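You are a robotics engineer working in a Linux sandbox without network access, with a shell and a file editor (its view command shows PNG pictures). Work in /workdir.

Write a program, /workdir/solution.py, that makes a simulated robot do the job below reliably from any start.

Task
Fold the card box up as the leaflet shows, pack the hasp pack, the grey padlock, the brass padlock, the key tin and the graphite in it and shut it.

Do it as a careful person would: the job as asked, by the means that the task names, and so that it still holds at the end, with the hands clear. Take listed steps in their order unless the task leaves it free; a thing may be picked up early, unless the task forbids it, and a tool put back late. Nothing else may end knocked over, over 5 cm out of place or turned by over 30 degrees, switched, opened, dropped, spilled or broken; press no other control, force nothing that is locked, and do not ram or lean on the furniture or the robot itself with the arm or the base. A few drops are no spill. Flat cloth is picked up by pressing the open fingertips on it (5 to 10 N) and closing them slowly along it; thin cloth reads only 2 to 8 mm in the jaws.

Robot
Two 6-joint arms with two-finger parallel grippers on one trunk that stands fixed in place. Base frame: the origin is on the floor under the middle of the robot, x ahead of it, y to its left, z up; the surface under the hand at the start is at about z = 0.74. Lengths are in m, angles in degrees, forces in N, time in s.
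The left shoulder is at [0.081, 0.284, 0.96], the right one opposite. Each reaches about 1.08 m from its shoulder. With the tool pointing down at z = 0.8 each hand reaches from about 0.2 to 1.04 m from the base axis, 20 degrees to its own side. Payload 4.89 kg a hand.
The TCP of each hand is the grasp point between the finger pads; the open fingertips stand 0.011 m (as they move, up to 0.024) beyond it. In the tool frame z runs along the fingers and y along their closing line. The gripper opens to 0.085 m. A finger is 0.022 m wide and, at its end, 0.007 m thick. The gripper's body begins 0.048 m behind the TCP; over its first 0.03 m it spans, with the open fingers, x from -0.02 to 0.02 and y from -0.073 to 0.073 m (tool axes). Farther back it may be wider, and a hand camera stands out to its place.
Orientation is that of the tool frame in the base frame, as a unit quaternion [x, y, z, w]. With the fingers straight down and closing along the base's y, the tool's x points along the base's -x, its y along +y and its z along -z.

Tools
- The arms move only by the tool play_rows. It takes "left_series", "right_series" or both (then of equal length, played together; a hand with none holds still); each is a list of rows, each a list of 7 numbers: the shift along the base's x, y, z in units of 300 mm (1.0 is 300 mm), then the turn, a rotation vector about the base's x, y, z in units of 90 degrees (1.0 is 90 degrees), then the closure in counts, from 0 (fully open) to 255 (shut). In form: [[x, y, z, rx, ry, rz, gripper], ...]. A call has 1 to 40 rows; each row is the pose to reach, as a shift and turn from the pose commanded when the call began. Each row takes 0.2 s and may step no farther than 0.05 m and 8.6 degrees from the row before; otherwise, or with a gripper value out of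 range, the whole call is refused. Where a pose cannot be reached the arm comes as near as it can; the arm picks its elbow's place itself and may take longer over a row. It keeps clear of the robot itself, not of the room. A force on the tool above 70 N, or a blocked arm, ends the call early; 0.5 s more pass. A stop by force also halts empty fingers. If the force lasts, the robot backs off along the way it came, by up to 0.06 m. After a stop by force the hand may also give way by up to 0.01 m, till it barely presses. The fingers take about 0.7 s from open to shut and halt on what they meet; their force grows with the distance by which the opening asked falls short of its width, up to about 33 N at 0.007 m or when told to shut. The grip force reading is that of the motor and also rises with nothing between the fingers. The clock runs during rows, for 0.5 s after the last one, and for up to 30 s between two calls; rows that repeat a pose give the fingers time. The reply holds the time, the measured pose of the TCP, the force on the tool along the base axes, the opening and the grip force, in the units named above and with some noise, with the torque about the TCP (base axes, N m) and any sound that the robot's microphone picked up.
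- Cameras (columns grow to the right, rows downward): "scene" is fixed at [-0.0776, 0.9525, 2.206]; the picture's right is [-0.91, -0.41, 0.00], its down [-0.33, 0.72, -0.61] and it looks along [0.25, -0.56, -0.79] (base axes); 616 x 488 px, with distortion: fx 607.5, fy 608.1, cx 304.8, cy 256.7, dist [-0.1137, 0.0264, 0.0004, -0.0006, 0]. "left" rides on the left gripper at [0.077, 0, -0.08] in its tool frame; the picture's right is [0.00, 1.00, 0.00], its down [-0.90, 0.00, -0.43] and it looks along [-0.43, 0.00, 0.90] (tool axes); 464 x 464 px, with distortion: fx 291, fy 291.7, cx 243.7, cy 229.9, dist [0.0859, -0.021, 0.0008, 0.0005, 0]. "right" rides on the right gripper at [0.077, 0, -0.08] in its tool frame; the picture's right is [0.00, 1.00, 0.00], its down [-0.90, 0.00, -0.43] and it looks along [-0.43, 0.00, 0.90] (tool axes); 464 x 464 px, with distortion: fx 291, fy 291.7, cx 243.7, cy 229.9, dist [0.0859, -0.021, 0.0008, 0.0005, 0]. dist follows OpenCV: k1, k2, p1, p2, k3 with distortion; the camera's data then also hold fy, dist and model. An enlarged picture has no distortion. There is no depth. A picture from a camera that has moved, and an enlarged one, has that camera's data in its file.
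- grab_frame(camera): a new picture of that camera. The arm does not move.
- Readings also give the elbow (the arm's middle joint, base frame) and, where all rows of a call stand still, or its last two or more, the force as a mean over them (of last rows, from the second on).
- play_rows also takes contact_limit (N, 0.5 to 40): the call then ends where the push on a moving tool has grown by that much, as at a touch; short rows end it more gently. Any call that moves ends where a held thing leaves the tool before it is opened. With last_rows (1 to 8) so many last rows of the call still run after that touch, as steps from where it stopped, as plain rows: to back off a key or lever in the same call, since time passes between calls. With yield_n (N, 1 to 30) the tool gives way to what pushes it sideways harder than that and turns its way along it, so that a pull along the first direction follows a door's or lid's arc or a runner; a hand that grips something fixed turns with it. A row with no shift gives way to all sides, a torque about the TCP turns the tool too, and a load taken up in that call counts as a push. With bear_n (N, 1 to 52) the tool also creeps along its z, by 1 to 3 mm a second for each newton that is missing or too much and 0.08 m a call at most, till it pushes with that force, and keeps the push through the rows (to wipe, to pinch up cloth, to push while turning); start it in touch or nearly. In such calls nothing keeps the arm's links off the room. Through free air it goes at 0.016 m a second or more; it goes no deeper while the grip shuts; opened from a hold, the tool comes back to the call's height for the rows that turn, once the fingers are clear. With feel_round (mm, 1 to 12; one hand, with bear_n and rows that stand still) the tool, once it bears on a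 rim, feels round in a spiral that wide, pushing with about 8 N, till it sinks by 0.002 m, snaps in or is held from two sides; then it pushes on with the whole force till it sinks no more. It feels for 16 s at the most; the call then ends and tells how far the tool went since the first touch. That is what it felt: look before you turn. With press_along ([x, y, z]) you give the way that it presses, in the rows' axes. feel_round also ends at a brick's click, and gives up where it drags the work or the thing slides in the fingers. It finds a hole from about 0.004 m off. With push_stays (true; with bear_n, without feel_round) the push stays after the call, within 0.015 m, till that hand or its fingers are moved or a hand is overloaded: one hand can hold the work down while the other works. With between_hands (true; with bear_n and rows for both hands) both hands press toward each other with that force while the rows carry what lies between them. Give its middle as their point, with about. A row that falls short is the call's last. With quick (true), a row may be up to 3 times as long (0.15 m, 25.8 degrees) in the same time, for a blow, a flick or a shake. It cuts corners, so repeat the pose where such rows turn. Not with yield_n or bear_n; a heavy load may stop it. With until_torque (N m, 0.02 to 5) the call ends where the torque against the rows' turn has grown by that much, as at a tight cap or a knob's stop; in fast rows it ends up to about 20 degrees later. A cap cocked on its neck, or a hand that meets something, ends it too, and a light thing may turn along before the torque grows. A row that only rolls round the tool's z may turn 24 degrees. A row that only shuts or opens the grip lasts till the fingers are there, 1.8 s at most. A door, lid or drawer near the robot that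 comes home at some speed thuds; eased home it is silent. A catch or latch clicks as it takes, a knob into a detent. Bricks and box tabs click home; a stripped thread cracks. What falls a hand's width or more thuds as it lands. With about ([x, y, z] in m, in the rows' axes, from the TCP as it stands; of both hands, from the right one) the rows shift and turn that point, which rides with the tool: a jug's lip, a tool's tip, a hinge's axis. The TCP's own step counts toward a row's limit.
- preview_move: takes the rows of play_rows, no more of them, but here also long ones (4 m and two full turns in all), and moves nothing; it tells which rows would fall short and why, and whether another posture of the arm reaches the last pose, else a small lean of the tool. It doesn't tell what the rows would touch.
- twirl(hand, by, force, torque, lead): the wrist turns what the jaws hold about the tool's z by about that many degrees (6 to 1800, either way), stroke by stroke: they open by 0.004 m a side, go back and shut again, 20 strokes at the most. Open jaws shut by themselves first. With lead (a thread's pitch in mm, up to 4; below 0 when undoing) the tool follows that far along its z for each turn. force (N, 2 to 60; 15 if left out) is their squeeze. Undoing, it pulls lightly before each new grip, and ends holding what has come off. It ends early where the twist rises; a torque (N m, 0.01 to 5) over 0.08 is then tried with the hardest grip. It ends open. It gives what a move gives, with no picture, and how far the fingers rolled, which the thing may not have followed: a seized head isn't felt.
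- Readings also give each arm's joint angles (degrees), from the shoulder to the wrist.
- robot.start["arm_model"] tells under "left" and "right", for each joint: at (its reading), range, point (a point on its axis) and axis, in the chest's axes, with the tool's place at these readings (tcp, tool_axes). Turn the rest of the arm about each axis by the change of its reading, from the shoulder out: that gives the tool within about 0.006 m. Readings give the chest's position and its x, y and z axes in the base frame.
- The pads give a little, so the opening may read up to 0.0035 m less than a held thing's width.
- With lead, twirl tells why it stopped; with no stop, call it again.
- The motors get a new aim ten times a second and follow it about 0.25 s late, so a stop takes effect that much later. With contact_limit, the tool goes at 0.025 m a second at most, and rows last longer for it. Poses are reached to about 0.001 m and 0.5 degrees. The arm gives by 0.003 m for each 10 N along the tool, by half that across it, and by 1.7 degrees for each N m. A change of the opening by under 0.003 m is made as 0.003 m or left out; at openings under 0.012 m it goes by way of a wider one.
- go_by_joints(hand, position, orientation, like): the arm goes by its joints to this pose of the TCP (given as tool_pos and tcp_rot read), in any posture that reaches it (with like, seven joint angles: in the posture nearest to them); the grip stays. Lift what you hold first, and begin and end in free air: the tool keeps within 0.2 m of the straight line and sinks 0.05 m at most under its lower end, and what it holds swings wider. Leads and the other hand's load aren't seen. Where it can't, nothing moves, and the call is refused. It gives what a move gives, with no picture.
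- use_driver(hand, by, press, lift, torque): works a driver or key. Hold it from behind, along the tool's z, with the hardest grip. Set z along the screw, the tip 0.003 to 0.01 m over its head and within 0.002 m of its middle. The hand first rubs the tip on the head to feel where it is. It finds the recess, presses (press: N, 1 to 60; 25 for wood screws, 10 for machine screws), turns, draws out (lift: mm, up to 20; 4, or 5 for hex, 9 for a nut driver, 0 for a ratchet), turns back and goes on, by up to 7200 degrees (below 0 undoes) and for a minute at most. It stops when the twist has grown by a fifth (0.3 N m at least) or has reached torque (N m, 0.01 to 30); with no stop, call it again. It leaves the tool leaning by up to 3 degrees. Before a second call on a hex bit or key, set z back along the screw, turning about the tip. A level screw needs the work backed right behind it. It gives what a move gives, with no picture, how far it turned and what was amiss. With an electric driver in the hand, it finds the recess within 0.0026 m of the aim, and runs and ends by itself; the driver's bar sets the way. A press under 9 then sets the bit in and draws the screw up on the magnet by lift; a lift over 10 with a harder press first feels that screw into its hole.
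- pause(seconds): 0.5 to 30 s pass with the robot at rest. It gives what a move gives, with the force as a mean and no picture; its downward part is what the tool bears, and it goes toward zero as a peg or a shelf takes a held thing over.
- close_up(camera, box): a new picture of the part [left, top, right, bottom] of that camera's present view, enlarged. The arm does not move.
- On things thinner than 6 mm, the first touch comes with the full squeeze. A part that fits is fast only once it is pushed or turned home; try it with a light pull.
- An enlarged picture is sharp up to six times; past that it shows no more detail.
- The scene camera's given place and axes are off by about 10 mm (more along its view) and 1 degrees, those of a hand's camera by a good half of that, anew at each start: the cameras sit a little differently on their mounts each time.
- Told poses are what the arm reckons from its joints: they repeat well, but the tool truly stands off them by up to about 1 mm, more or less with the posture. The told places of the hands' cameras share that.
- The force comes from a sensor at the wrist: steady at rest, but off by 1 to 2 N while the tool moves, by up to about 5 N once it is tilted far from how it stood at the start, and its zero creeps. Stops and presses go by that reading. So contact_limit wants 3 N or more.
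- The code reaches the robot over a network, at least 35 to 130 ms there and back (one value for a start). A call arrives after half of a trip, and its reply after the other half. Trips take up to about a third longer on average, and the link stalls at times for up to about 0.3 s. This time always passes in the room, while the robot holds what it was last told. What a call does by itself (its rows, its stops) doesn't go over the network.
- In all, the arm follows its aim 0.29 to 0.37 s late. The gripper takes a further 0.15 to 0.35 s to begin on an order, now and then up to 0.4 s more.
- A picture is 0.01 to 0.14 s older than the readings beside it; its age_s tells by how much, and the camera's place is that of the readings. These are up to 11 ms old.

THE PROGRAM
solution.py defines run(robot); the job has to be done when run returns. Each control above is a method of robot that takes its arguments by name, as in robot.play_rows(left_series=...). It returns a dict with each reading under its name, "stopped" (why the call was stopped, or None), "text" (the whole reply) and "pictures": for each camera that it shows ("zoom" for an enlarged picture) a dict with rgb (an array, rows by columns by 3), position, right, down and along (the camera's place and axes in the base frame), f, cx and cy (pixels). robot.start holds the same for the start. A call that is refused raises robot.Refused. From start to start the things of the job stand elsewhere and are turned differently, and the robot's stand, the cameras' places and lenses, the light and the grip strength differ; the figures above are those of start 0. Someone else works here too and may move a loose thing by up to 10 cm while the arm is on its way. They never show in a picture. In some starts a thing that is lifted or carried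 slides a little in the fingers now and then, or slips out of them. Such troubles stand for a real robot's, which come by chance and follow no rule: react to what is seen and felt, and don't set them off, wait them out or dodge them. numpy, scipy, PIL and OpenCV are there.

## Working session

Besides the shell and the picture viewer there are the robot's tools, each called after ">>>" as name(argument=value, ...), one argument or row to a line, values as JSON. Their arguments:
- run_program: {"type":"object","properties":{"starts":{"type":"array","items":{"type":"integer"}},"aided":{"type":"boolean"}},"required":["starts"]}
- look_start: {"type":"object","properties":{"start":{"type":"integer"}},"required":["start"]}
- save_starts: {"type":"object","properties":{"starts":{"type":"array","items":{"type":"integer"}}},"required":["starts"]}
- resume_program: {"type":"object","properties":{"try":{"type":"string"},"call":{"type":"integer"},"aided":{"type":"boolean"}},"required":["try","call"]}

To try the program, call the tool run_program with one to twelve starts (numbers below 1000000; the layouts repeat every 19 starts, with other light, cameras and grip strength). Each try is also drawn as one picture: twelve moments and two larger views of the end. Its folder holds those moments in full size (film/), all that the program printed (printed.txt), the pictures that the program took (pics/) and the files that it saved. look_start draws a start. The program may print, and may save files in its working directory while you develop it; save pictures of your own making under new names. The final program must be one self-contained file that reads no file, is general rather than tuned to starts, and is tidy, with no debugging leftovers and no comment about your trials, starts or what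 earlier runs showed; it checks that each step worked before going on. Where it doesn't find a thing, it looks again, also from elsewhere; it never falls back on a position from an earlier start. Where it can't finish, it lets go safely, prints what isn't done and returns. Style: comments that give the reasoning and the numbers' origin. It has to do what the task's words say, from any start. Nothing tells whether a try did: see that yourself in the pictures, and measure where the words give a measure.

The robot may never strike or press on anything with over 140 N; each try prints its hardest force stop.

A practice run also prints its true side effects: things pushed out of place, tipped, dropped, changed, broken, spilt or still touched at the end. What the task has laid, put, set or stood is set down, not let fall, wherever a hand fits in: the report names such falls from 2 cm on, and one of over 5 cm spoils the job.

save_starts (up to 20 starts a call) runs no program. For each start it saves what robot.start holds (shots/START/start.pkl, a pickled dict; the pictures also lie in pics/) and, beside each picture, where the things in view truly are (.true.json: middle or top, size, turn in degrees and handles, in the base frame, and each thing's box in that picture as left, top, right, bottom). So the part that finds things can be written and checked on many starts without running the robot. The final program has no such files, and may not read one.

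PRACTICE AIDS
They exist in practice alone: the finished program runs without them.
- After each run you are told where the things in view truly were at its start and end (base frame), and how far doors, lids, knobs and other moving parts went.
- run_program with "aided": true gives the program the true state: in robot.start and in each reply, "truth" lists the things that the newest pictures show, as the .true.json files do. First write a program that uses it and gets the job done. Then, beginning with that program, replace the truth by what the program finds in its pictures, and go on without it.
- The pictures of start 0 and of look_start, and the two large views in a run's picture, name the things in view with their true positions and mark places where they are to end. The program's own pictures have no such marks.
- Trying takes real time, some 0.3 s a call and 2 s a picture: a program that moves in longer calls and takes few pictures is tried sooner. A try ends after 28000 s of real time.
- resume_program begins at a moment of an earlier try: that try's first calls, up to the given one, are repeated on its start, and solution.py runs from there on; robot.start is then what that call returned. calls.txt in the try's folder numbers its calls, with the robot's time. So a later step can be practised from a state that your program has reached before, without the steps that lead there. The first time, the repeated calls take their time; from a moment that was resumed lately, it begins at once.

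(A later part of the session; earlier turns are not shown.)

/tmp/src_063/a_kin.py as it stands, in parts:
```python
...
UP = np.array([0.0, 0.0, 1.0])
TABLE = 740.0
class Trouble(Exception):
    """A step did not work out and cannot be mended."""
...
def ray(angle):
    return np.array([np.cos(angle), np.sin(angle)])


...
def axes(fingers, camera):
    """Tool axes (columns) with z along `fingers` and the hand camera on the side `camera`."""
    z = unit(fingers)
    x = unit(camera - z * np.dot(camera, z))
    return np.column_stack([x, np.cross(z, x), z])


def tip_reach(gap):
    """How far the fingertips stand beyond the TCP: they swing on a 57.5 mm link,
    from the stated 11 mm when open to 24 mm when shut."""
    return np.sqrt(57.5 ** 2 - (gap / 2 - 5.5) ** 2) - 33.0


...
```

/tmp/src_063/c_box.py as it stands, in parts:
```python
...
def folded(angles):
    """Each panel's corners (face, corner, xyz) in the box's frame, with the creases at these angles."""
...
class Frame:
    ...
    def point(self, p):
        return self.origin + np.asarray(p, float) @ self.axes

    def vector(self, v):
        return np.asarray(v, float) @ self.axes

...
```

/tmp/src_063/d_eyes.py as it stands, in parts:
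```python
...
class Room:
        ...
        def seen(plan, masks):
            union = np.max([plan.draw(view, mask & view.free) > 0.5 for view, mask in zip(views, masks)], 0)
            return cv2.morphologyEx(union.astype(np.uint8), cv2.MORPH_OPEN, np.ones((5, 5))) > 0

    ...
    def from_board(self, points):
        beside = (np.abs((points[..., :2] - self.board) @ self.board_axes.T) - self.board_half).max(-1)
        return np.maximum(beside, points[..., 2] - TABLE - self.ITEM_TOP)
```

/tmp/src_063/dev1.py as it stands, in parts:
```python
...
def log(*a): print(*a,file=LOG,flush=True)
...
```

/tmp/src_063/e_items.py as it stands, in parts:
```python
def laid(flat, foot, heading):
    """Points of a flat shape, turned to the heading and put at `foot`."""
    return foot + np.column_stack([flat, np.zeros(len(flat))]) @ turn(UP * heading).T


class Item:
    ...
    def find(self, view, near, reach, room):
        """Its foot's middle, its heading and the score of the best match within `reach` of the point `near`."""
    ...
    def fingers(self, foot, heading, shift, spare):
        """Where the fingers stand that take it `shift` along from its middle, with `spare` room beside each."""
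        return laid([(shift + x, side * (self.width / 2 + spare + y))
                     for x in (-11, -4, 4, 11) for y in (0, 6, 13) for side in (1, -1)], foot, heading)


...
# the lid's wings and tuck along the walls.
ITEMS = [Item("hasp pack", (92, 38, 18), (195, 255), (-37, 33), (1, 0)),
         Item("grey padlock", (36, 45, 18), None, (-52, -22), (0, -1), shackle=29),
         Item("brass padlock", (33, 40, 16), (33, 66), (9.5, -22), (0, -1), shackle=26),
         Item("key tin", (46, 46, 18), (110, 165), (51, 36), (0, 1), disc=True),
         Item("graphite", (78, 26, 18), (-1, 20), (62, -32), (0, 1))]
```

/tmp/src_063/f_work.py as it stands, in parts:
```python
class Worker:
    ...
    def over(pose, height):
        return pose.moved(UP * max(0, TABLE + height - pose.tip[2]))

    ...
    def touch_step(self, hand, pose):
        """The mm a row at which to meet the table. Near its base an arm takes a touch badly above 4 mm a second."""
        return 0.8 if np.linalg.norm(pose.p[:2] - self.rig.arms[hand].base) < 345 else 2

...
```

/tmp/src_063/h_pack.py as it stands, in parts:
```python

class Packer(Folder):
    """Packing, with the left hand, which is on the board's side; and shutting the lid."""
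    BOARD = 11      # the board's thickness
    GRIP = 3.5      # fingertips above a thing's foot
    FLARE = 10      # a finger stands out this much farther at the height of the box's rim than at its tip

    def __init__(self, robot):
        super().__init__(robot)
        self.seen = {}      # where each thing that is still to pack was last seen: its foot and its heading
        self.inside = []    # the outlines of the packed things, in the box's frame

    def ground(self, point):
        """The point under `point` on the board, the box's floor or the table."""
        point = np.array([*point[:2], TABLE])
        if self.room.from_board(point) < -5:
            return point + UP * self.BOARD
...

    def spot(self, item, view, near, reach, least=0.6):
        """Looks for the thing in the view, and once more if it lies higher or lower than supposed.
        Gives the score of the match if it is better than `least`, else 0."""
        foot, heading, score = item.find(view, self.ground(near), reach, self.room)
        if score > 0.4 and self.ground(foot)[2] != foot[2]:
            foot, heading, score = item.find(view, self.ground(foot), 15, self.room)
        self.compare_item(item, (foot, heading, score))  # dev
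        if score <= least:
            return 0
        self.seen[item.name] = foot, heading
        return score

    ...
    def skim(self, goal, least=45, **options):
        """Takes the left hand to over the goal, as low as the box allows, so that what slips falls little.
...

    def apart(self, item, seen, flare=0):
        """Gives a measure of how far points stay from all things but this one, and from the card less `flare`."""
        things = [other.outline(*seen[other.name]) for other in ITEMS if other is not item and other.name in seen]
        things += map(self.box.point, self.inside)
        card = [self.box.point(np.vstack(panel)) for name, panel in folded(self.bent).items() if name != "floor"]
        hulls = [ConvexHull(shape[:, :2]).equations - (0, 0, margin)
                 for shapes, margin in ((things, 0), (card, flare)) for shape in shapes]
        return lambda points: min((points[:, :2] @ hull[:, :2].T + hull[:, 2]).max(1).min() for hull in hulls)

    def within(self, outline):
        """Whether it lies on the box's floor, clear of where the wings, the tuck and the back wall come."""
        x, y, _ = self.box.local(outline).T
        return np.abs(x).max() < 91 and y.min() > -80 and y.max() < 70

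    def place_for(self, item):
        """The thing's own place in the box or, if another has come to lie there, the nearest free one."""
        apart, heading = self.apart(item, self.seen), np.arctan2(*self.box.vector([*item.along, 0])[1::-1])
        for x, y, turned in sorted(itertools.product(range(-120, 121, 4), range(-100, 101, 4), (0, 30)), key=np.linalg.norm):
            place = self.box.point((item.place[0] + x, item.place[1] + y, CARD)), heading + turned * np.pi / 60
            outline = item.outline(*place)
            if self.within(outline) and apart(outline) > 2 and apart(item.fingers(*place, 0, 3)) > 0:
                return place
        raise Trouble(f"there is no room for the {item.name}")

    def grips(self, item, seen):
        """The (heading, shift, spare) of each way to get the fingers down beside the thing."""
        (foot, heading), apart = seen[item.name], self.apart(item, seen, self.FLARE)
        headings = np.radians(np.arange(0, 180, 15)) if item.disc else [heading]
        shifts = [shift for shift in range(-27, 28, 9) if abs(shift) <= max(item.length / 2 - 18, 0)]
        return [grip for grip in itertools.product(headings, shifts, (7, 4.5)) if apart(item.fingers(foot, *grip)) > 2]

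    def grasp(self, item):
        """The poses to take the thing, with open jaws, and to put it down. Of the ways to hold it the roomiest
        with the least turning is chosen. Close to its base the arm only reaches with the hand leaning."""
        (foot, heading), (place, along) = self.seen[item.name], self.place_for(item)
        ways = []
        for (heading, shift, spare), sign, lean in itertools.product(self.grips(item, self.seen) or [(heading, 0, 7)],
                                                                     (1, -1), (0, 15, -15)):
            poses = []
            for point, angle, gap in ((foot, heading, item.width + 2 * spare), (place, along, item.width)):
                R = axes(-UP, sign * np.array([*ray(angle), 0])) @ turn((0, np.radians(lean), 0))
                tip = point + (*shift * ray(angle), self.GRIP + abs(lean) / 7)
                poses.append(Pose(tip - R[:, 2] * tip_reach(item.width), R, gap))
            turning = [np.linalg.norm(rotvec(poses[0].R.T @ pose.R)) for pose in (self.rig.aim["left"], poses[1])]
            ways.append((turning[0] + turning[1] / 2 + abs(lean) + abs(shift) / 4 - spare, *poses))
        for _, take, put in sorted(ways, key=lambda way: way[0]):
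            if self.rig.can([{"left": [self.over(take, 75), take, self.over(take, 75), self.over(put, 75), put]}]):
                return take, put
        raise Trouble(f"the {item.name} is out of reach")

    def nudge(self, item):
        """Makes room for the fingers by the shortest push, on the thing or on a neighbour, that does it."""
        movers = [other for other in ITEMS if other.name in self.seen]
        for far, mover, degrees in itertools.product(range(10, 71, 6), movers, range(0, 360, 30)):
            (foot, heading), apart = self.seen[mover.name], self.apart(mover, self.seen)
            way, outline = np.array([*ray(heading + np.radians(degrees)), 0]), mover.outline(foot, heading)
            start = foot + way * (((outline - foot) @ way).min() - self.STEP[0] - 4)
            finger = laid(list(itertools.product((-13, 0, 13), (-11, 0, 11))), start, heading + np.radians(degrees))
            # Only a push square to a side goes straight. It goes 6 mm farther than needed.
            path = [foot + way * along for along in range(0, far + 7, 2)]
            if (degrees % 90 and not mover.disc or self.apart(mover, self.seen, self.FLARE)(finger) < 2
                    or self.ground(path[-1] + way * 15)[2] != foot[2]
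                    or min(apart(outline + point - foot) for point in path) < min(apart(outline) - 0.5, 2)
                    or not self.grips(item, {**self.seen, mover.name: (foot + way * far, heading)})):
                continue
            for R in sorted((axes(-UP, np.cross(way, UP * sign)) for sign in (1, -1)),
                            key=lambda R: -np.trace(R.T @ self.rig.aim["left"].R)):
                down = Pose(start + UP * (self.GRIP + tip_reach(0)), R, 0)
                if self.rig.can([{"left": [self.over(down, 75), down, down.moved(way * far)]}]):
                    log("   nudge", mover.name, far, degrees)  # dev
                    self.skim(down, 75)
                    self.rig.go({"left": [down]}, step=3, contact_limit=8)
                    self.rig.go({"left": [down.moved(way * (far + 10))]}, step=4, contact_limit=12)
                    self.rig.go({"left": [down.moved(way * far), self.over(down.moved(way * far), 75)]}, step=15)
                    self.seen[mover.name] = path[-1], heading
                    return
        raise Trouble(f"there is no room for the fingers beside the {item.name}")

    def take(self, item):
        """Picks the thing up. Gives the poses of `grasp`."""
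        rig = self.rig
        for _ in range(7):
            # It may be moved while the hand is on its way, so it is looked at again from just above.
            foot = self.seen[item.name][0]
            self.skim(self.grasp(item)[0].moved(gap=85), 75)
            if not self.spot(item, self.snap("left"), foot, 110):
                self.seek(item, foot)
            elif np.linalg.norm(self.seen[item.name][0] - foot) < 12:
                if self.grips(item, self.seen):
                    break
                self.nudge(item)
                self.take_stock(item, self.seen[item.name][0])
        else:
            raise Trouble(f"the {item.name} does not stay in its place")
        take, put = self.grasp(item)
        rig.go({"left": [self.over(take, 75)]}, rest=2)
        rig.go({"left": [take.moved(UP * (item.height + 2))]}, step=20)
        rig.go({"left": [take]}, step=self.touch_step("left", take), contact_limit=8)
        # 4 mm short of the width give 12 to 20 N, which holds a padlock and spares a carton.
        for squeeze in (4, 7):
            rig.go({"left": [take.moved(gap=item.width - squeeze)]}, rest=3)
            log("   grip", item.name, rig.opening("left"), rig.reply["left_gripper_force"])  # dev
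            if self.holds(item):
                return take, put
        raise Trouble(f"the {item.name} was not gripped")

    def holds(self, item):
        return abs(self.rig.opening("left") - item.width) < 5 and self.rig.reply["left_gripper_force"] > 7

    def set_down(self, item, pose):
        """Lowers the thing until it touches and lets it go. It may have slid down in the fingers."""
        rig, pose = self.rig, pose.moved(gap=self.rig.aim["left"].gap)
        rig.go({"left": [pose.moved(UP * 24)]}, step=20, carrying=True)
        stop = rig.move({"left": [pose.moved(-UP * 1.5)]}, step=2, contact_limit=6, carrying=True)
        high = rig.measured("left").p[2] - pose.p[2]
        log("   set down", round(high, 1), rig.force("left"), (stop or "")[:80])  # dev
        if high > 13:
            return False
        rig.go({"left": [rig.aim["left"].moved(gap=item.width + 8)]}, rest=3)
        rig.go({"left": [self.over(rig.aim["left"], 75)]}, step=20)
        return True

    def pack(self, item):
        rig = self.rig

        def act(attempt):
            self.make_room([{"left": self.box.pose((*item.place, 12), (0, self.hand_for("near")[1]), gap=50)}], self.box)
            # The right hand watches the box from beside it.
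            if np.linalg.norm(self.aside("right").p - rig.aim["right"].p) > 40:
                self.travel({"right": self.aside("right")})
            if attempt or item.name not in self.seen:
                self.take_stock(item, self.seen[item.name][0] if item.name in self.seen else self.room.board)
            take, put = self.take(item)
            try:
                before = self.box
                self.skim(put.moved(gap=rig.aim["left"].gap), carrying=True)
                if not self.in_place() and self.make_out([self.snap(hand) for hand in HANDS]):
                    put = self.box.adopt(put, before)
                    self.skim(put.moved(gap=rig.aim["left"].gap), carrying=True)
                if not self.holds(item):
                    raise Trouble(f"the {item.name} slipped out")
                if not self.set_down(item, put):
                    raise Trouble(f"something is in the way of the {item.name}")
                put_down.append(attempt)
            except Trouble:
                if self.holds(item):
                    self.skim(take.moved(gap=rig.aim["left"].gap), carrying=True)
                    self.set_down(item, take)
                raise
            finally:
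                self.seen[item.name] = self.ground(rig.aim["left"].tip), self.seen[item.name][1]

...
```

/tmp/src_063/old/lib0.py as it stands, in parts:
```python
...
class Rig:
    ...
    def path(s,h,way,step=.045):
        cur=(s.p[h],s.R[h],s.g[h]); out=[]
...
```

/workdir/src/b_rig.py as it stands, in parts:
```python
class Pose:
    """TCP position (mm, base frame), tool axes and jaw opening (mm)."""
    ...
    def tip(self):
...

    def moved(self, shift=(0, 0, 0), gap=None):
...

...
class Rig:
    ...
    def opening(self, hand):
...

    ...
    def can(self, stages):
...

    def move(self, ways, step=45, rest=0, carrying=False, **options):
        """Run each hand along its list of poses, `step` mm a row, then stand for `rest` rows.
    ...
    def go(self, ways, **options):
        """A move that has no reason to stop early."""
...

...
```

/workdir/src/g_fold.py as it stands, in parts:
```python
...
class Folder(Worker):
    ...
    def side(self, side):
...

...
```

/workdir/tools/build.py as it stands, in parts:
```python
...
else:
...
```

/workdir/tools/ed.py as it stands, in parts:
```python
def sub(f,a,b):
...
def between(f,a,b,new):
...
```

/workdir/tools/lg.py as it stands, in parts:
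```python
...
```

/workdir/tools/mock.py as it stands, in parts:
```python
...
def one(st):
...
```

View /workdir/v/o.png

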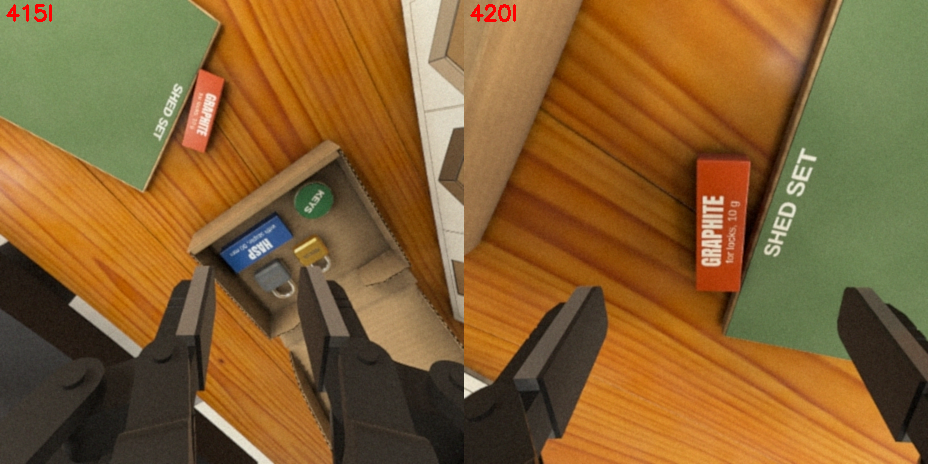

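```bash
cd /workdir
python3 - <<'E'
import sys; sys.path.insert(0,'tools')
from ed import *
sub('h_pack.py','''    FLARE = 10      # a finger stands out this much farther at the height of the box's rim than at its tip
''','''    FLARE = 6       # at the box's rim a finger stands out 10 mm more than at its tip; by 4 it may brush the card
''')
sub('h_pack.py','''    def grasp(self, item):''','''    def tip_height(self, foot, fingers):
        """How high over a thing's foot these fingers end. By the board's edge they have to stay above the board."""
        beside = self.room.from_board(fingers).min() < 2
        return max(self.GRIP, beside * (TABLE + self.BOARD + 1.5 - foot[2]))

    def grasp(self, item):''')
sub('h_pack.py','''            poses = []
            for point, angle, gap in''','''            poses, height = [], self.tip_height(foot, item.fingers(foot, heading, shift, spare))
            for point, angle, gap in''')
sub('h_pack.py','''self.GRIP + abs(lean) / 7)''','''height + abs(lean) / 7)''')
sub('h_pack.py','''abs(shift) / 4 - spare, *poses))''','''abs(shift) / 4 + height - spare, *poses))''')
sub('h_pack.py','''down = Pose(start + UP * (self.GRIP + tip_reach(0)), R, 0)''','''down = Pose(start + UP * (self.tip_height(foot, finger) + tip_reach(0)), R, 0)''')
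between('h_pack.py','''        rig.go({"left": [take]}, step=self.touch_step''','''    def set_down(''','''        rig.move({"left": [take]}, step=self.touch_step("left", take), contact_limit=8)
        if rig.aim["left"].p[2] > take.p[2] + 3:
            raise Trouble(f"the fingers do not get down beside the {item.name}")
        # The jaws close by their least step, 3 mm, until they press with 10 N. That makes it 20 N on a padlock
        # and at most 18 N on a carton, also on one that has fallen on its side.
        for gap in range(item.width - 4, 11, -3):
            rig.go({"left": [rig.aim["left"].moved(gap=gap)]}, rest=3)
            log("   grip", item.name, round(rig.opening("left"), 1), rig.reply["left_gripper_force"])  # dev
            if self.holds(10):
                return take, put
        raise Trouble(f"the {item.name} was not gripped")

    def holds(self, newtons=3):
        """Jaws that are not shut read no force unless there is something between them."""
        return self.rig.reply["left_gripper_force"] > newtons

''')
sub('h_pack.py','''                if not self.holds(item):
                    raise''','''                if not self.holds():
                    raise''')
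sub('h_pack.py','''                if self.holds(item):
                    self.skim(take.moved(gap=rig.aim["left"].gap), carrying=True)
                    self.set_down(item, take)
                raise
''','''                self.put_back(take)
                raise
''')
sub('h_pack.py','''    def pack(self, item):''','''    def put_back(self, take):
        """Carries what is still in the fingers back, as far as that can be done, and lowers it until it touches."""
        if self.holds():
            with contextlib.suppress(Trouble):
                self.skim(take.moved(gap=self.rig.aim["left"].gap), carrying=True)
        if self.holds():
            aim = self.rig.aim["left"]
            down = aim.moved(UP * (TABLE + 2 - aim.tip[2]))
            self.rig.move({"left": [down]}, step=self.touch_step("left", down), contact_limit=6, carrying=True)

    def pack(self, item):''')
sub('e_items.py','(195, 255), (-37, 33), (1, 0))','(195, 255), (-37, 30), (1, 0))')
sub('e_items.py','None, (-52, -22), (0, -1)','None, (-51, -22), (0, -1)')
E
python3 tools/build.py resume=062_start181:13 ; grep -n "^41[0-9] " runs/062_start181/calls.txt; grep -n "grip\b\|gripper_force" tools/mock.py | head
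```

```text
resume 062_start181 call 405
1868 lines
410:410 841.8 s play_rows
411:411 843.7 s play_rows
412:412 845.5 s play_rows
413:413 847.2 s play_rows
414:414 850.1 s play_rows
415:415 850.2 s grab_frame
416:416 854.8 s play_rows
417:417 854.9 s grab_frame
418:418 855.1 s grab_frame
419:419 857.2 s play_rows
27:            s.r.update({h+'_tool_pos':p/1000,h+'_tcp_rot':Ro.from_matrix(R).as_quat(),h+'_joint angles':j,h+'_finger_gap':.085*(1-r[6]/255),h+'_contact_force':[0,0,45 if 'bear_n' in k else 0],h+'_gripper_force':20})
```

```bash
cd /workdir && cat tools/mock.py | cut -c1-260 && OMP_NUM_THREADS=1 python3 tools/mock.py | tail -20; python3 tools/build.py resume=062_start181:13
```

```text
import sys,time,traceback; sys.path.insert(0,'/workdir/tools')
from off import *
from scipy.spatial.transform import Rotation as Ro
S=load(); G=S.Rig.move.__globals__
LINES=[]
G['log']=lambda *a: LINES.append(' '.join(map(str,a))); G['SHOW']=False; G['lid_angle']=lambda *a:92
G['print']=lambda *a: LINES.append('PRINT '+' '.join(map(str,a[1:]))+' @'+'>'.join(f.name for f in traceback.extract_tb(sys.exc_info()[2])[1:]))
class Fake:
    def __init__(s,st):
        s.start=start(st)[0]; s.r={k:v for k,v in s.start.items() if k!='pictures'}; s.r['stopped']=None; s.r['text']=''; s.n=0; s.truth={}
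        chest=np.array(s.start['chest position'])*1000
        s.arms={h:S.Arm(s.start['arm_model'][h],chest) for h in S.HANDS}; s.minR={h:999 for h in S.HANDS}; s.pics=0
    def play_rows(s,**k):
        s.n+=1; s.r=dict(s.r)
        for h in S.HANDS:
            rows=k.get(h+'_series')
            if not rows: continue
            assert 1<=len(rows)<=40
            p0=np.array(s.r[h+'_tool_pos'])*1000; R0=Ro.from_quat(s.r[h+'_tcp_rot']).as_matrix(); q=np.radians(s.r[h+'_joint angles'])[S.Arm.USED]
            last=np.zeros(6)
            for r in rows:
                r=np.array(r); assert np.linalg.norm(r[:3]-last[:3])*300<=50,'long row'
                assert (Ro.from_rotvec(r[3:6]*np.pi/2)*Ro.from_rotvec(last[3:]*np.pi/2).inv()).magnitude()<=np.radians(8.6),'turn'
                last=r[:6]; p=p0+r[:3]*300; R=S.turn(r[3:6]*np.pi/2)@R0; q=s.arms[h].solve(p,R,q)
                if p[2]+R[2,2]*S.tip_reach(85*(1-r[6]/255))<750: s.minR[h]=min(s.minR[h],np.linalg.norm(p[:2]-s.arms[h].points[0,:2]))
            j=np.zeros(7); j[S.Arm.USED]=np.degrees(q)
            s.r.update({h+'_tool_pos':p/1000,h+'_tcp_rot':Ro.from_matrix(R).as_quat(),h+'_joint angles':j,h+'_finger_gap':.085*(1-r[6]/255),h+'_contact_force':[0,0,45 if 'bear_n' in k else 0],h+'_gripper_force':20})
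            n=len(rows)
        s.r['clock']+=.2*n+.6; s.r['heard']='click, click'
        return s.r
    def pause(s,seconds): s.r['clock']+=seconds; return s.r
class Mock(S.Packer):
    def snap(s,h): s.robot.pics+=1
    def survey(s):
        B,R,M=cached(S,s.st); s.overview(0); s.box=B; s.front,s.back=S.HANDS[::-1] if B.mirrored else S.HANDS
        s.rig.obstacles.append(lambda b:(R.from_leaflet(b[:,:3])-b[:,3]).min()); s.room=R
        for away,hh,side,tilt in ((230,410,1,0),(110,410,-1,20),(170,200,-1,20)):
            try: s.views_from({h:s.eye(B.point((0,-77+e*away,0)),hh,B.vector((0,e*side,0)),tilt) for h,e in ((s.front,1),(s.back,-1))},290)
            except S.Trouble as e: LINES.append('PRINT survey %s %s'%(away,e))
        s.views_from(s.look_poses(),285)
    def look(s,*l):
        s.views_from(s.look_poses())
        for n in l if s.acted else ():
            if 'side' in n: s.bent[n]=86
            if 'wing' in n: s.bent[n]=93
    acted=True
    def stand_clear(s): raise RuntimeError('retry')
    def make_out(s,v,l=()): return True
    def in_place(s): s.robot.pics+=2; return True
    def pry(s,hand,at,length,*a):
        out=S.unit(at(1,0).p-at(0,0).p); f=s.rig.force; c=[0]
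        def force(h): c[0]+=1; return out*15*(c[0]>2)
        s.rig.force=force; super().pry(hand,at,length,*a); s.rig.force=f; return 0
    def spot(s,item,view,near,reach,least=0):
        if np.linalg.norm(s.box.local(s.ground(near))[:2])<110:
            s.seen[item.name]=s.place_for(item); LINES.append('place %s'%(s.box.local(s.seen[item.name][0])[:2]-item.place).round()); return True
        t=s.d[item.name]; a=np.radians(t['yaw']+(90 if item.shackle else 0))
        s.seen[item.name]=np.array([*(np.array(t['centre'][:2])*1000-S.ray(a)*item.shackle/2),751]),a; return True
    def holds(s,item): return True
def one(st):
    j=Mock(Fake(st)); j.st=st; j.d=survey(st)[1]; t0=time.time(); out=[]
    for name,step in j.steps():
        LINES.clear()
        try: step()
        except Exception as e: out.append(f'  {name}: FAIL '+(str(e) if isinstance(e,S.Trouble) else '' if isinstance(e,RuntimeError) else traceback.format_exc()[-600:])); bad=1
        else: bad=0
        rooms=[int(l.split()[-1]) for l in LINES if '!! room' in l]
        if rooms: out.append(f'  {name}: room {min(rooms)}')
        out+=['  '+name+': '+l for l in dict.fromkeys(LINES) if l.startswith('PRINT')]
        if 'v' in sys.argv: out+=[name[:22]+l for l in dict.fromkeys(LINES) if 'goal' in l or 'place [' in l or 'raised 8' in l or 'raised 7' in l][:5]
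        if bad: break
    print(st,'clock %.0f calls %d pics %d cpu %.0f'%(j.robot.r['clock'],j.robot.n,j.robot.pics,time.time()-t0),'minR',{h:round(v) for h,v in j.robot.minR.items()},*['\n'+o for o in out],flush=True)
if __name__=='__main__':
    from multiprocessing import Pool
    Pool(2).map(one,[int(a) for a in sys.argv[1:] if a.isdigit()] or range(19),1)
  File "/workdir/tools/mock.py", line 64, in one
    try: step()
         ~~~~^^
  File "s", line 1761, in <lambda>
  File "s", line 1649, in pack
  File "s", line 1070, in repeat
  File "s", line 1623, in act
TypeError: Mock.holds() missing 1 required positional argument: 'item'

18 clock 507 calls 197 pics 67 cpu 7 minR {'left': 613, 'right': 343} 
  pack the hasp pack: FAIL Traceback (most recent call last):
  File "/workdir/tools/mock.py", line 64, in one
    try: step()
         ~~~~^^
  File "s", line 1761, in <lambda>
  File "s", line 1649, in pack
  File "s", line 1070, in repeat
  File "s", line 1623, in act
TypeError: Mock.holds() missing 1 required positional argument: 'item'

resume 062_start181 call 405
1868 lines
```

>>> resume_program(
  try="062_start181",
  call=415,
  aided=true,
)

```text
start 181: the program ran to its end; ended at 925 s after 54 calls; force stops 0; side effects: graphite was let fall 3 cm into its place; picture: runs/066_start181/film.png
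truly, at the start (base frame, m): card box middle [0.431, -0.202, 0.741], turned 174.0 degrees; hasp pack middle [0.469, 0.172, 0.76], turned -157.0 degrees; card box inside top [0.431, -0.204, 0.743], turned 174.0 degrees; grey padlock middle [0.364, 0.221, 0.76], turned -157.0 degrees; brass padlock middle [0.444, 0.256, 0.759], turned -157.0 degrees; key tin middle [0.386, 0.102, 0.76], turned -157.0 degrees; graphite middle [0.488, 0.104, 0.76], turned -157.0 degrees; box leaflet middle [0.763, -0.225, 0.873], turned -103.0 degrees; card box left side middle [0.557, -0.215, 0.741], turned to 0.0 degrees (shut 90.0, open 0.0); card box left front ear middle [0.569, -0.101, 0.741], turned to -0.0 degrees (shut 90.0, open 0.0); card box left back ear middle [0.545, -0.328, 0.741], turned to 0.0 degrees (shut 90.0, open 0.0); card box front wall middle [0.443, -0.089, 0.741], turned to -0.0 degrees (shut 90.0, open 0.0); card box back wall middle [0.42, -0.315, 0.741], turned to -0.0 degrees (shut 90.0, open 0.0); card box wall top middle [0.446, -0.061, 0.741], turned to -0.0 degrees (shut 90.0, open 0.0); card box left lid wing middle [0.524, -0.438, 0.741], turned to 0.0 degrees (shut 90.0, open 0.0); card box inner wall middle [0.449, -0.034, 0.741], turned to -0.0 degrees (shut 90.0, open 0.0)
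truly, at the end (base frame, m): card box middle [0.5, -0.162, 0.741], turned -180.0 degrees; hasp pack middle [0.46, -0.129, 0.752], turned -179.0 degrees; card box inside top [0.5, -0.164, 0.743], turned -180.0 degrees; grey padlock middle [0.449, -0.199, 0.752], turned -180.0 degrees; brass padlock middle [0.512, -0.195, 0.751], turned 180.0 degrees; key tin middle [0.552, -0.12, 0.752], turned -157.0 degrees; graphite middle [0.541, -0.126, 0.77], turned -124.0 degrees; card box lid flap middle [0.502, -0.415, 0.899], turned to 63.5 degrees (shut 90.0, open 0.0); card box wall top middle [0.5, -0.076, 0.79], turned to 91.8 degrees (shut 90.0, open 0.0); card box left lid wing middle [0.597, -0.344, 0.843], turned to 95.2 degrees (shut 90.0, open 0.0); card box lid middle [0.501, -0.354, 0.826], turned to -0.2 degrees (shut 90.0, open 0.0); card box inner wall middle [0.5, -0.08, 0.766], turned to 87.3 degrees (shut 90.0, open 0.0); card box left side middle [0.602, -0.161, 0.766], turned to 89.3 degrees (shut 90.0, open 0.0); card box front wall middle [0.5, -0.073, 0.766], turned to 89.4 degrees (shut 90.0, open 0.0); card box right lid wing middle [0.405, -0.345, 0.843], turned to 92.2 degrees (shut 90.0, open 0.0); card box left back ear middle [0.575, -0.249, 0.766], turned to 85.3 degrees (shut 90.0, open 0.0)
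truly, parts that move: card box left side turns from 90 (shut) to 0 (open) degrees: 0 at the start, 0 to 146.5 on the way, 89.3 at the end; card box left front ear turns from 90 (shut) to 0 (open) degrees: -0 at the start, -27.9 to 154.6 on the way, 89.6 at the end; card box left back ear turns from 90 (shut) to 0 (open) degrees: 0 at the start, -27.9 to 156.4 on the way, 85.3 at the end; card box front wall turns from 90 (shut) to 0 (open) degrees: -0 at the start, -0 to 90.5 on the way, 89.4 at the end; card box back wall turns from 90 (shut) to 0 (open) degrees: -0 at the start, -0.1 to 90.5 on the way, 39.4 at the end; card box wall top turns from 90 (shut) to 0 (open) degrees: -0 at the start, -0 to 94.7 on the way, 91.8 at the end; card box left lid wing turns from 90 (shut) to 0 (open) degrees: 0 at the start, 0 to 159.5 on the way, 95.2 at the end; card box inner wall turns from 90 (shut) to 0 (open) degrees: -0 at the start, -0 to 120.6 on the way, 87.3 at the end
```

```bash
cd /workdir && python3 tools/lg.py 066_start181 0 20 60 q | cut -c1-150
```

```text
== 13 pack the graphite #406 851s real 1
   #408 spot graphite (array([  1.4, 195.3,   0. ]), 0.86) err 4.9 -1.4 -1 tilt 0
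   #410 spot graphite (array([  4.4, 197.3,   0. ]), 1.28) err 1.3 -1.4 1 tilt 0
   grip graphite 26.0 8.2
   grip graphite 25.5 13.6
   STOP stopped in row 9 (left hand): the held thing left the tool
Starting the step again: stopped in row 9 (left hand): the held thing left the tool
   #419 spot graphite (array([38.5, 32.3,  3. ]), 1.36) err 2.8 -0.0 0 tilt 0
   #421 spot graphite (array([47.5, 36.2,  3. ]), 1.35) err -5.6 5.2 0 tilt 0
   #424 spot graphite (array([44.6, 44.3,  3. ]), 1.14) err -10.5 -1.7 -3 tilt 0
Starting the step again: there is no room for the fingers beside the graphite
   #427 spot graphite (array([42.5, 39.3,  3. ]), 1.33) err -5.3 -0.6 -1 tilt 0
   #429 spot graphite (array([45.5, 33.2,  3. ]), 1.34) err -2.0 5.2 0 tilt 0
   #432 spot graphite (array([44.6, 43.3,  3. ]), 1.19) err -9.7 -1.2 -1 tilt 0
Starting the step again: there is no room for the fingers beside the graphite
   #435 spot graphite (array([42.5, 39.3,  3. ]), 1.33) err -5.3 -0.6 -1 tilt 0
   #437 spot graphite (array([45.5, 33.2,  3. ]), 1.33) err -2.0 5.2 0 tilt 0
   #440 spot graphite (array([44.6, 44.3,  3. ]), 1.17) err -10.5 -1.7 -2 tilt 0
Starting the step again: there is no room for the fingers beside the graphite
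   #443 spot graphite (array([43.5, 40.3,  3. ]), 1.34) err -6.6 -0.3 -1 tilt 0
   #445 spot graphite (array([45.5, 33.2,  3. ]), 1.34) err -2.0 5.2 0 tilt 0
   #448 spot graphite (array([44.6, 43.3,  3. ]), 1.16) err -9.7 -1.2 -1 tilt 0
Starting the step again: there is no room for the fingers beside the graphite
   #451 spot graphite (array([43.5, 40.3,  3. ]), 1.33) err -6.6 -0.3 -1 tilt 0
   #453 spot graphite (array([45.5, 33.2,  3. ]), 1.35) err -2.0 5.2 0 tilt 0
   #456 spot graphite (array([44.6, 44.3,  3. ]), 1.15) err -10.5 -1.7 -1 tilt 0
Starting the step again: there is no room for the fingers beside the graphite
   #459 spot graphite (array([42.5, 39.3,  3. ]), 1.33) err -5.3 -0.6 -1 tilt 0
FAILED Traceback (most recent call last):
  File "solution.py", line 1857, in run
    step()
    ~~~~^^
  File "solution.py", line 1761, in <lambda>
    *[(f"pack the {item.name}", lambda item=item: self.pack(item)) for item in ITEMS],
                                                  ~~~~~~~~~^^^^^^
  File "solution.py", line 1649, in pack
    self.repeat(act, done, 6)
    ~~~~~~~~~~~^^^^^^^^^^^^^^
  File "solution.py", line 1076, in repeat
    raise Trouble(f"it did not work in {tries} attempts")
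<run_path>.Trouble: it did not work in 6 attempts
```

```bash
cd /workdir
python3 - <<'E'
import sys; sys.path.insert(0,'tools')
from ed import *
sub('h_pack.py','''class Packer(Folder):''','''def gauge(shapes):
    """Gives a measure of how far points stay from these shapes, as seen from above. It is negative inside."""
    hulls = [ConvexHull(shape[:, :2]).equations for shape in shapes]
    return lambda points: min([np.inf] + [(points[:, :2] @ hull[:, :2].T + hull[:, 2]).max(1).min() for hull in hulls])


class Packer(Folder):''')
sub('h_pack.py','''    GRIP = 3.5 ''','''    THICK = 18      # that of the things, within 2 mm
    GRIP = 3.5 ''')
between('h_pack.py','''    def spot(''','''        self.compare_item''','''    def others(self, item, seen):
        """The outlines of all things but this one."""
        loose = [other.outline(*seen[other.name]) for other in ITEMS if other is not item and other.name in seen]
        return loose + [self.box.point(outline) for outline in self.inside]

    def card(self):
        return [self.box.point(np.vstack(panel)) for name, panel in folded(self.bent).items() if name != "floor"]

    def bed(self, item, foot, heading):
        """Where a thing's foot rests. The one in turn may have fallen on others, and stays there if they bear its middle."""
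        foot, apart = self.ground(foot), gauge(self.others(item, self.seen))
        body = laid(np.vstack([item.body * share for share in np.linspace(0, 1, 8)]), foot, heading)
        borne = np.float32([point[:2] for point in body if apart(point[None]) < 0 and item is ITEMS[len(self.inside)]])
        return foot + UP * self.THICK * (len(borne) and cv2.pointPolygonTest(cv2.convexHull(borne), foot[:2], True) > -1)

    def spot(self, item, view, near, reach, least=0.6):
        """Looks for the thing in the view, and once more if it lies higher or lower than supposed.
        Gives the score of the match if it is better than `least`, else 0."""
        foot, heading, score = item.find(view, self.ground(near), reach, self.room)
        bed = self.bed(item, foot, heading)
        if score > 0.4 and bed[2] != foot[2]:
            foot, heading, score = item.find(view, bed, 15, self.room)
''')
between('h_pack.py','''    def apart(self''','''    def within(''','''    def lowest(self, item, seen):
        """Gives how high over this thing's foot the fingers have to end, if they stand at given points.
        They stay 1.5 mm above the board and the other things, and out of the card altogether."""
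        card = gauge(self.card())
        levels = [(gauge([outline]), outline[0, 2] + self.THICK) for outline in self.others(item, seen)]
        levels += [(lambda points: self.room.from_board(points).min(), TABLE + self.BOARD),
                   (lambda points: card(points) - self.FLARE, np.inf)]
        foot = seen[item.name][0]
        return lambda fingers: max([self.GRIP] + [top + 1.5 - foot[2] for apart, top in levels if apart(fingers) < 2])

''')
sub('h_pack.py','''        apart, heading = self.apart(item, self.seen), np.arctan2(*self.box.vector([*item.along, 0])[1::-1])
''','''        apart = gauge(self.others(item, self.seen) + self.card())
        heading = np.arctan2(*self.box.vector([*item.along, 0])[1::-1])
''')
between('h_pack.py','''    def grips(self''','''    def grasp(''','''    def grips(self, item, seen):
        """The (heading, shift, spare) of each way to get the fingers right down beside the thing."""
        (foot, heading), lowest = seen[item.name], self.lowest(item, seen)
        headings = np.radians(np.arange(0, 180, 15)) if item.disc else [heading]
        shifts = [shift for shift in range(-27, 28, 9) if abs(shift) <= max(item.length / 2 - 18, 0)]
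        return [grip for grip in itertools.product(headings, shifts, (7, 4.5))
                if lowest(item.fingers(foot, *grip)) <= self.GRIP]

''')
sub('h_pack.py','''            poses, height = [], self.tip_height(foot, item.fingers(foot, heading, shift, spare))
''','''            poses = []
''')
sub('h_pack.py','''height + abs(lean) / 7)''','''self.GRIP + abs(lean) / 7)''')
sub('h_pack.py','''abs(shift) / 4 + height - spare''','''abs(shift) / 4 - spare''')
between('h_pack.py','''        movers = [other for''','''                if self.rig.can([{"left": [self.over(down, 75), down, down.moved''','''        movers = [(other, gauge(self.others(other, self.seen) + self.card()), self.lowest(other, self.seen))
                  for other in ITEMS if other.name in self.seen]
        for far, (mover, apart, lowest), degrees in itertools.product(range(10, 71, 6), movers, range(0, 360, 30)):
            foot, heading = self.seen[mover.name]
            way, outline = np.array([*ray(heading + np.radians(degrees)), 0]), mover.outline(foot, heading)
            start = foot + way * (((outline - foot) @ way).min() - self.STEP[0] - 4)
            height = lowest(laid(list(itertools.product((-13, 0, 13), (-11, 0, 11))), start, heading + np.radians(degrees)))
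            # Only a push square to a side goes straight. It goes 6 mm farther than needed.
            path = [foot + way * along for along in range(0, far + 7, 2)]
            if (degrees % 90 and not mover.disc or height > mover.height - 3
                    or self.ground(path[-1] + way * 15)[2] != self.ground(foot)[2]
                    or min(apart(outline + point - foot) for point in path) < min(apart(outline) - 0.5, 2)
                    or not self.grips(item, {**self.seen, mover.name: (foot + way * far, heading)})):
                continue
            for R in sorted((axes(-UP, np.cross(way, UP * sign)) for sign in (1, -1)),
                            key=lambda R: -np.trace(R.T @ self.rig.aim["left"].R)):
                down = Pose(start + UP * (height + tip_reach(0)), R, 0)
''')
E
sed -i 's/def holds(s,item): return True/def holds(s,n=0): return True/; s/s.r.update({h+._tool_pos.:p\/1000,h+._tcp_rot.:Ro.from_matrix(R).as_quat(),h+._joint angles.:j,h+._finger_gap.:.085\*(1-r\[6\]\/255),/s.r.update({h+"_tool_pos":p\/1000,h+"_tcp_rot":Ro.from_matrix(R).as_quat(),h+"_joint angles":j,h+"_finger_gap":max(.0093,.085*(1-r[6]\/255)),/' tools/mock.py; grep -n "tip_height\|self.apart" src/*.py; OMP_NUM_THREADS=1 python3 tools/mock.py 0 14 16 9| tail -20; python3 tools/build.py resume=062_start181:13
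```

```text
0 clock 698 calls 279 pics 96 cpu 9 minR {'left': 508, 'right': 319}
14 clock 686 calls 274 pics 92 cpu 10 minR {'left': 523, 'right': 349}
9 clock 650 calls 262 pics 84 cpu 7 minR {'left': 574, 'right': 344}
16 clock 706 calls 287 pics 100 cpu 10 minR {'left': 563, 'right': 333}
resume 062_start181 call 405
1890 lines
```

>>> resume_program(
  try="062_start181",
  call=415,
  aided=true,
)

```text
start 181: the program ran to its end; ended at 946 s after 49 calls; force stops 0; side effects: none; picture: runs/067_start181/film.png
truly, at the start (base frame, m): card box middle [0.431, -0.202, 0.741], turned 174.0 degrees; hasp pack middle [0.469, 0.172, 0.76], turned -157.0 degrees; card box inside top [0.431, -0.204, 0.743], turned 174.0 degrees; grey padlock middle [0.364, 0.221, 0.76], turned -157.0 degrees; brass padlock middle [0.444, 0.256, 0.759], turned -157.0 degrees; key tin middle [0.386, 0.102, 0.76], turned -157.0 degrees; graphite middle [0.488, 0.104, 0.76], turned -157.0 degrees; box leaflet middle [0.763, -0.225, 0.873], turned -103.0 degrees; card box left side middle [0.557, -0.215, 0.741], turned to 0.0 degrees (shut 90.0, open 0.0); card box left front ear middle [0.569, -0.101, 0.741], turned to -0.0 degrees (shut 90.0, open 0.0); card box left back ear middle [0.545, -0.328, 0.741], turned to 0.0 degrees (shut 90.0, open 0.0); card box front wall middle [0.443, -0.089, 0.741], turned to -0.0 degrees (shut 90.0, open 0.0); card box back wall middle [0.42, -0.315, 0.741], turned to -0.0 degrees (shut 90.0, open 0.0); card box wall top middle [0.446, -0.061, 0.741], turned to -0.0 degrees (shut 90.0, open 0.0); card box left lid wing middle [0.524, -0.438, 0.741], turned to 0.0 degrees (shut 90.0, open 0.0); card box inner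 wall middle [0.449, -0.034, 0.741], turned to -0.0 degrees (shut 90.0, open 0.0)
truly, at the end (base frame, m): card box inside top [0.504, -0.164, 0.743], turned -179.0 degrees; card box wall top middle [0.502, -0.077, 0.79], turned to 91.8 degrees (shut 90.0, open 0.0); card box back wall middle [0.505, -0.252, 0.766], turned to 90.0 degrees (shut 90.0, open 0.0); card box lid middle [0.504, -0.168, 0.787], turned to 92.3 degrees (shut 90.0, open 0.0); card box front wall middle [0.502, -0.073, 0.766], turned to 89.4 degrees (shut 90.0, open 0.0); card box inner wall middle [0.502, -0.08, 0.766], turned to 87.4 degrees (shut 90.0, open 0.0); box leaflet middle [0.763, -0.225, 0.873], turned -103.0 degrees; card box lid flap middle [0.503, -0.084, 0.764], turned to 87.9 degrees (shut 90.0, open 0.0); card box left lid wing middle [0.599, -0.164, 0.768], turned to 95.2 degrees (shut 90.0, open 0.0); card box left side middle [0.605, -0.161, 0.766], turned to 89.4 degrees (shut 90.0, open 0.0); card box right lid wing middle [0.407, -0.166, 0.768], turned to 92.2 degrees (shut 90.0, open 0.0); card box right side middle [0.402, -0.164, 0.766], turned to 89.4 degrees (shut 90.0, open 0.0); shed set board middle [0.429, 0.168, 0.745], turned -157.0 degrees
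truly, parts that move: card box left side turns from 90 (shut) to 0 (open) degrees: 0 at the start, 0 to 89.4 on the way, 89.4 at the end; card box left front ear turns from 90 (shut) to 0 (open) degrees: -0 at the start, -0 to 89.6 on the way, 89.6 at the end; card box left back ear turns from 90 (shut) to 0 (open) degrees: 0 at the start, 0 to 90 on the way, 89.6 at the end; card box front wall turns from 90 (shut) to 0 (open) degrees: -0 at the start, -0 to 89.4 on the way, 89.4 at the end; card box back wall turns from 90 (shut) to 0 (open) degrees: -0 at the start, -0 to 90.5 on the way, 90 at the end; card box wall top turns from 90 (shut) to 0 (open) degrees: -0 at the start, -0 to 91.8 on the way, 91.8 at the end; card box left lid wing turns from 90 (shut) to 0 (open) degrees: 0 at the start, 0 to 95.2 on the way, 95.2 at the end; card box inner wall turns from 90 (shut) to 0 (open) degrees: -0 at the start, -0 to 87.4 on the way, 87.4 at the end
```

```bash
cd /workdir && python3 tools/lg.py 067_start181 0 20 50 q | cut -c1-150; tail -3 runs/066_start181/calls.txt; sed -n 425,432p runs/066_start181/calls.txt
```

```text
== 13 pack the graphite #406 851s real 1
   #408 spot graphite (array([  2.4, 194.3,   0. ]), 0.91) err 4.7 0.0 2 tilt 0
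   #410 spot graphite (array([  3.4, 196.3,   0. ]), 1.28) err 2.7 -1.1 2 tilt 0
   nudge graphite 16 270
   #416 spot graphite (array([ 16.3, 184.4,   0. ]), 1.28) err -1.4 1.6 0 tilt 0
   #419 spot graphite (array([ 17.3, 186.4,   0. ]), 1.29) err -3.4 0.5 0 tilt 0
   grip graphite 25.5 9.4
   grip graphite 25.5 12.9
   set down -0.1 [-0.8  1.6  3.2]
   #433 spot graphite (array([ 66.1, -33. ,   3. ]), 1.37) err -2.6 0.6 0 tilt 0
== 14 shut the lid #433 897s real 46
   [915s #439] T158 FL [-0.3  2.4  2. ] FR [ 0.3 -0.9  1.9]
   [920s #441] T158 FL [-0.2  4.3  2.3] FR [ 0.  -0.6  1.8]
   [922s #442] T158 FL [-0.3  7.3  1.4] FR [-0.8 -3.1  4.6]
   [924s #443] T165 FL [-1.1  7.1  1.2] FR [-1.9 -3.6  6.7]
   [925s #444] T168 FL [-1.1  7.9  0.8] FR [-2.  -3.8  8.6]
   [926s #445] T171 FL [-0.8  8.3 -0.8] FR [-3.5 -3.8  9.6]
   [929s #447] T176 FL [-0.4  2.4  1.5] FR [0.7 0.1 3.2]
   [930s #448] T181 FL [-0.4  2.2  1.8] FR [-0.6 -0.4  2.2]
   [931s #449] T184 FL [-0.3  2.2  1.7] FR [-0.  -0.7  9.7]
   likeness 0.95 92.0
   lid 92.0
   [946s #454] true at [-0.7 -0.4] 0.1 wt=92 lbe=90 lfe=90 bw=90 lid=92 fw=89 iw=87 tuck=88 llw=95
DONE 946.3 120
467 921.7 s play_rows
468 924.6 s play_rows
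469 924.7 s grab_frame
425 865.4 s play_rows
426 867.7 s play_rows
427 869.2 s play_rows
428 872.1 s play_rows
429 872.2 s grab_frame
430 876.0 s play_rows
431 876.1 s grab_frame
432 876.3 s grab_frame
```

>>> resume_program(
  try="066_start181",
  call=429,
  aided=true,
)

```text
start 181: the program ran to its end; ended at 1005 s after 76 calls; force stops 0; side effects: kit graphite was dropped, not set down; graphite was let fall 6 cm into its place; picture: runs/068_start181/film.png
truly, at the start (base frame, m): card box middle [0.431, -0.202, 0.741], turned 174.0 degrees; hasp pack middle [0.469, 0.172, 0.76], turned -157.0 degrees; card box inside top [0.431, -0.204, 0.743], turned 174.0 degrees; grey padlock middle [0.364, 0.221, 0.76], turned -157.0 degrees; brass padlock middle [0.444, 0.256, 0.759], turned -157.0 degrees; key tin middle [0.386, 0.102, 0.76], turned -157.0 degrees; graphite middle [0.488, 0.104, 0.76], turned -157.0 degrees; box leaflet middle [0.763, -0.225, 0.873], turned -103.0 degrees; card box left side middle [0.557, -0.215, 0.741], turned to 0.0 degrees (shut 90.0, open 0.0); card box left front ear middle [0.569, -0.101, 0.741], turned to -0.0 degrees (shut 90.0, open 0.0); card box left back ear middle [0.545, -0.328, 0.741], turned to 0.0 degrees (shut 90.0, open 0.0); card box front wall middle [0.443, -0.089, 0.741], turned to -0.0 degrees (shut 90.0, open 0.0); card box back wall middle [0.42, -0.315, 0.741], turned to -0.0 degrees (shut 90.0, open 0.0); card box wall top middle [0.446, -0.061, 0.741], turned to -0.0 degrees (shut 90.0, open 0.0); card box left lid wing middle [0.524, -0.438, 0.741], turned to 0.0 degrees (shut 90.0, open 0.0); card box inner wall middle [0.449, -0.034, 0.741], turned to -0.0 degrees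 (shut 90.0, open 0.0)
truly, at the end (base frame, m): card box inside top [0.501, -0.164, 0.743], turned -180.0 degrees; card box wall top middle [0.5, -0.076, 0.79], turned to 91.8 degrees (shut 90.0, open 0.0); card box back wall middle [0.501, -0.251, 0.766], turned to 89.6 degrees (shut 90.0, open 0.0); card box lid middle [0.501, -0.167, 0.787], turned to 92.6 degrees (shut 90.0, open 0.0); card box front wall middle [0.5, -0.072, 0.766], turned to 89.4 degrees (shut 90.0, open 0.0); card box inner wall middle [0.5, -0.08, 0.766], turned to 87.4 degrees (shut 90.0, open 0.0); box leaflet middle [0.763, -0.225, 0.873], turned -103.0 degrees; card box lid flap middle [0.5, -0.083, 0.764], turned to 87.6 degrees (shut 90.0, open 0.0); card box left lid wing middle [0.596, -0.164, 0.768], turned to 95.2 degrees (shut 90.0, open 0.0); card box left side middle [0.602, -0.161, 0.766], turned to 89.5 degrees (shut 90.0, open 0.0); card box right lid wing middle [0.404, -0.165, 0.768], turned to 92.2 degrees (shut 90.0, open 0.0); card box right side middle [0.399, -0.162, 0.766], turned to 89.5 degrees (shut 90.0, open 0.0); shed set board middle [0.429, 0.168, 0.745], turned -157.0 degrees
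truly, parts that move: card box left side turns from 90 (shut) to 0 (open) degrees: 0 at the start, 0 to 89.5 on the way, 89.5 at the end; card box left front ear turns from 90 (shut) to 0 (open) degrees: -0 at the start, -0 to 89.6 on the way, 89.6 at the end; card box left back ear turns from 90 (shut) to 0 (open) degrees: 0 at the start, 0 to 90 on the way, 89.6 at the end; card box front wall turns from 90 (shut) to 0 (open) degrees: -0 at the start, -0 to 89.4 on the way, 89.4 at the end; card box back wall turns from 90 (shut) to 0 (open) degrees: -0 at the start, -0 to 90.5 on the way, 89.6 at the end; card box wall top turns from 90 (shut) to 0 (open) degrees: -0 at the start, -0 to 91.8 on the way, 91.8 at the end; card box left lid wing turns from 90 (shut) to 0 (open) degrees: 0 at the start, 0 to 95.2 on the way, 95.2 at the end; card box inner wall turns from 90 (shut) to 0 (open) degrees: -0 at the start, -0 to 87.4 on the way, 87.4 at the end
```

```bash
cd /workdir && python3 tools/lg.py 068_start181 0 13 50 q | cut -c1-150; tail -2 runs/068_start181/log.txt
```

```text
== 13 pack the graphite #406 874s real 1
   #408 spot graphite (array([-107.7,  313.1,   11. ]), 0.23) err -357.1 -142.3 -81 tilt 0
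   #410 spot graphite (array([208.9, 120.7,  11. ]), 0.26) err -140.1 158.0 -18 tilt 0
   #412 spot graphite (array([ 48.4, 189.9,  11. ]), 0.23) err -221.9 3.5 -6 tilt 0
   #414 spot graphite (array([ 64.8, -32.5,   3. ]), 1.35) err 1.1 2.1 0 tilt 0
   #416 spot graphite (array([ 62.7, -36.5,   3. ]), 1.35) err 4.9 -0.2 0 tilt 0
Starting the step again: there is no room for the fingers beside the graphite
   #419 spot graphite (array([ 62.7, -33.5,   3. ]), 1.39) err 1.9 0.0 -1 tilt 0
   #421 spot graphite (array([ 63.8, -32.5,   3. ]), 1.35) err 1.0 1.1 0 tilt 0
   #424 spot graphite (array([ 62.7, -36.5,   3. ]), 1.35) err 4.9 -0.2 0 tilt 0
Starting the step again: there is no room for the fingers beside the graphite
   #427 spot graphite (array([ 62.7, -33.5,   3. ]), 1.38) err 1.9 0.0 0 tilt 0
   #429 spot graphite (array([ 64.8, -32.5,   3. ]), 1.35) err 1.1 2.1 0 tilt 0
   #432 spot graphite (array([ 62.7, -37.5,   3. ]), 1.35) err 5.9 -0.3 0 tilt 0
Starting the step again: there is no room for the fingers beside the graphite
   #435 spot graphite (array([ 62.7, -33.5,   3. ]), 1.38) err 1.9 0.0 -1 tilt 0
   #437 spot graphite (array([ 63.8, -32.5,   3. ]), 1.36) err 1.0 1.1 0 tilt 0
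   #440 spot graphite (array([ 62.7, -37.5,   3. ]), 1.35) err 5.9 -0.3 0 tilt 0
Starting the step again: there is no room for the fingers beside the graphite
   #443 spot graphite (array([ 62.7, -33.5,   3. ]), 1.37) err 1.9 0.0 0 tilt 0
   #445 spot graphite (array([ 63.8, -32.5,   3. ]), 1.37) err 1.0 1.1 -1 tilt 0
   #448 spot graphite (array([ 62.7, -36.5,   3. ]), 1.35) err 4.9 -0.2 0 tilt 0
Starting the step again: there is no room for the fingers beside the graphite
   #451 spot graphite (array([ 62.7, -33.5,   3. ]), 1.37) err 1.9 0.0 0 tilt 0
   #453 spot graphite (array([ 64.8, -32.5,   3. ]), 1.35) err 1.1 2.1 0 tilt 0
   #456 spot graphite (array([ 62.7, -36.5,   3. ]), 1.34) err 4.9 -0.2 0 tilt 0
Starting the step again: there is no room for the fingers beside the graphite
   #459 spot graphite (array([ 62.7, -33.5,   3. ]), 1.38) err 1.9 0.0 0 tilt 0
   [1004s #481] true at [-0.6 -0.4] -0.1 wt=92 lbe=90 lfe=90 bw=90 lid=93 fw=89 iw=87 tuck=88 llw=95
DONE 1004.4 144
```

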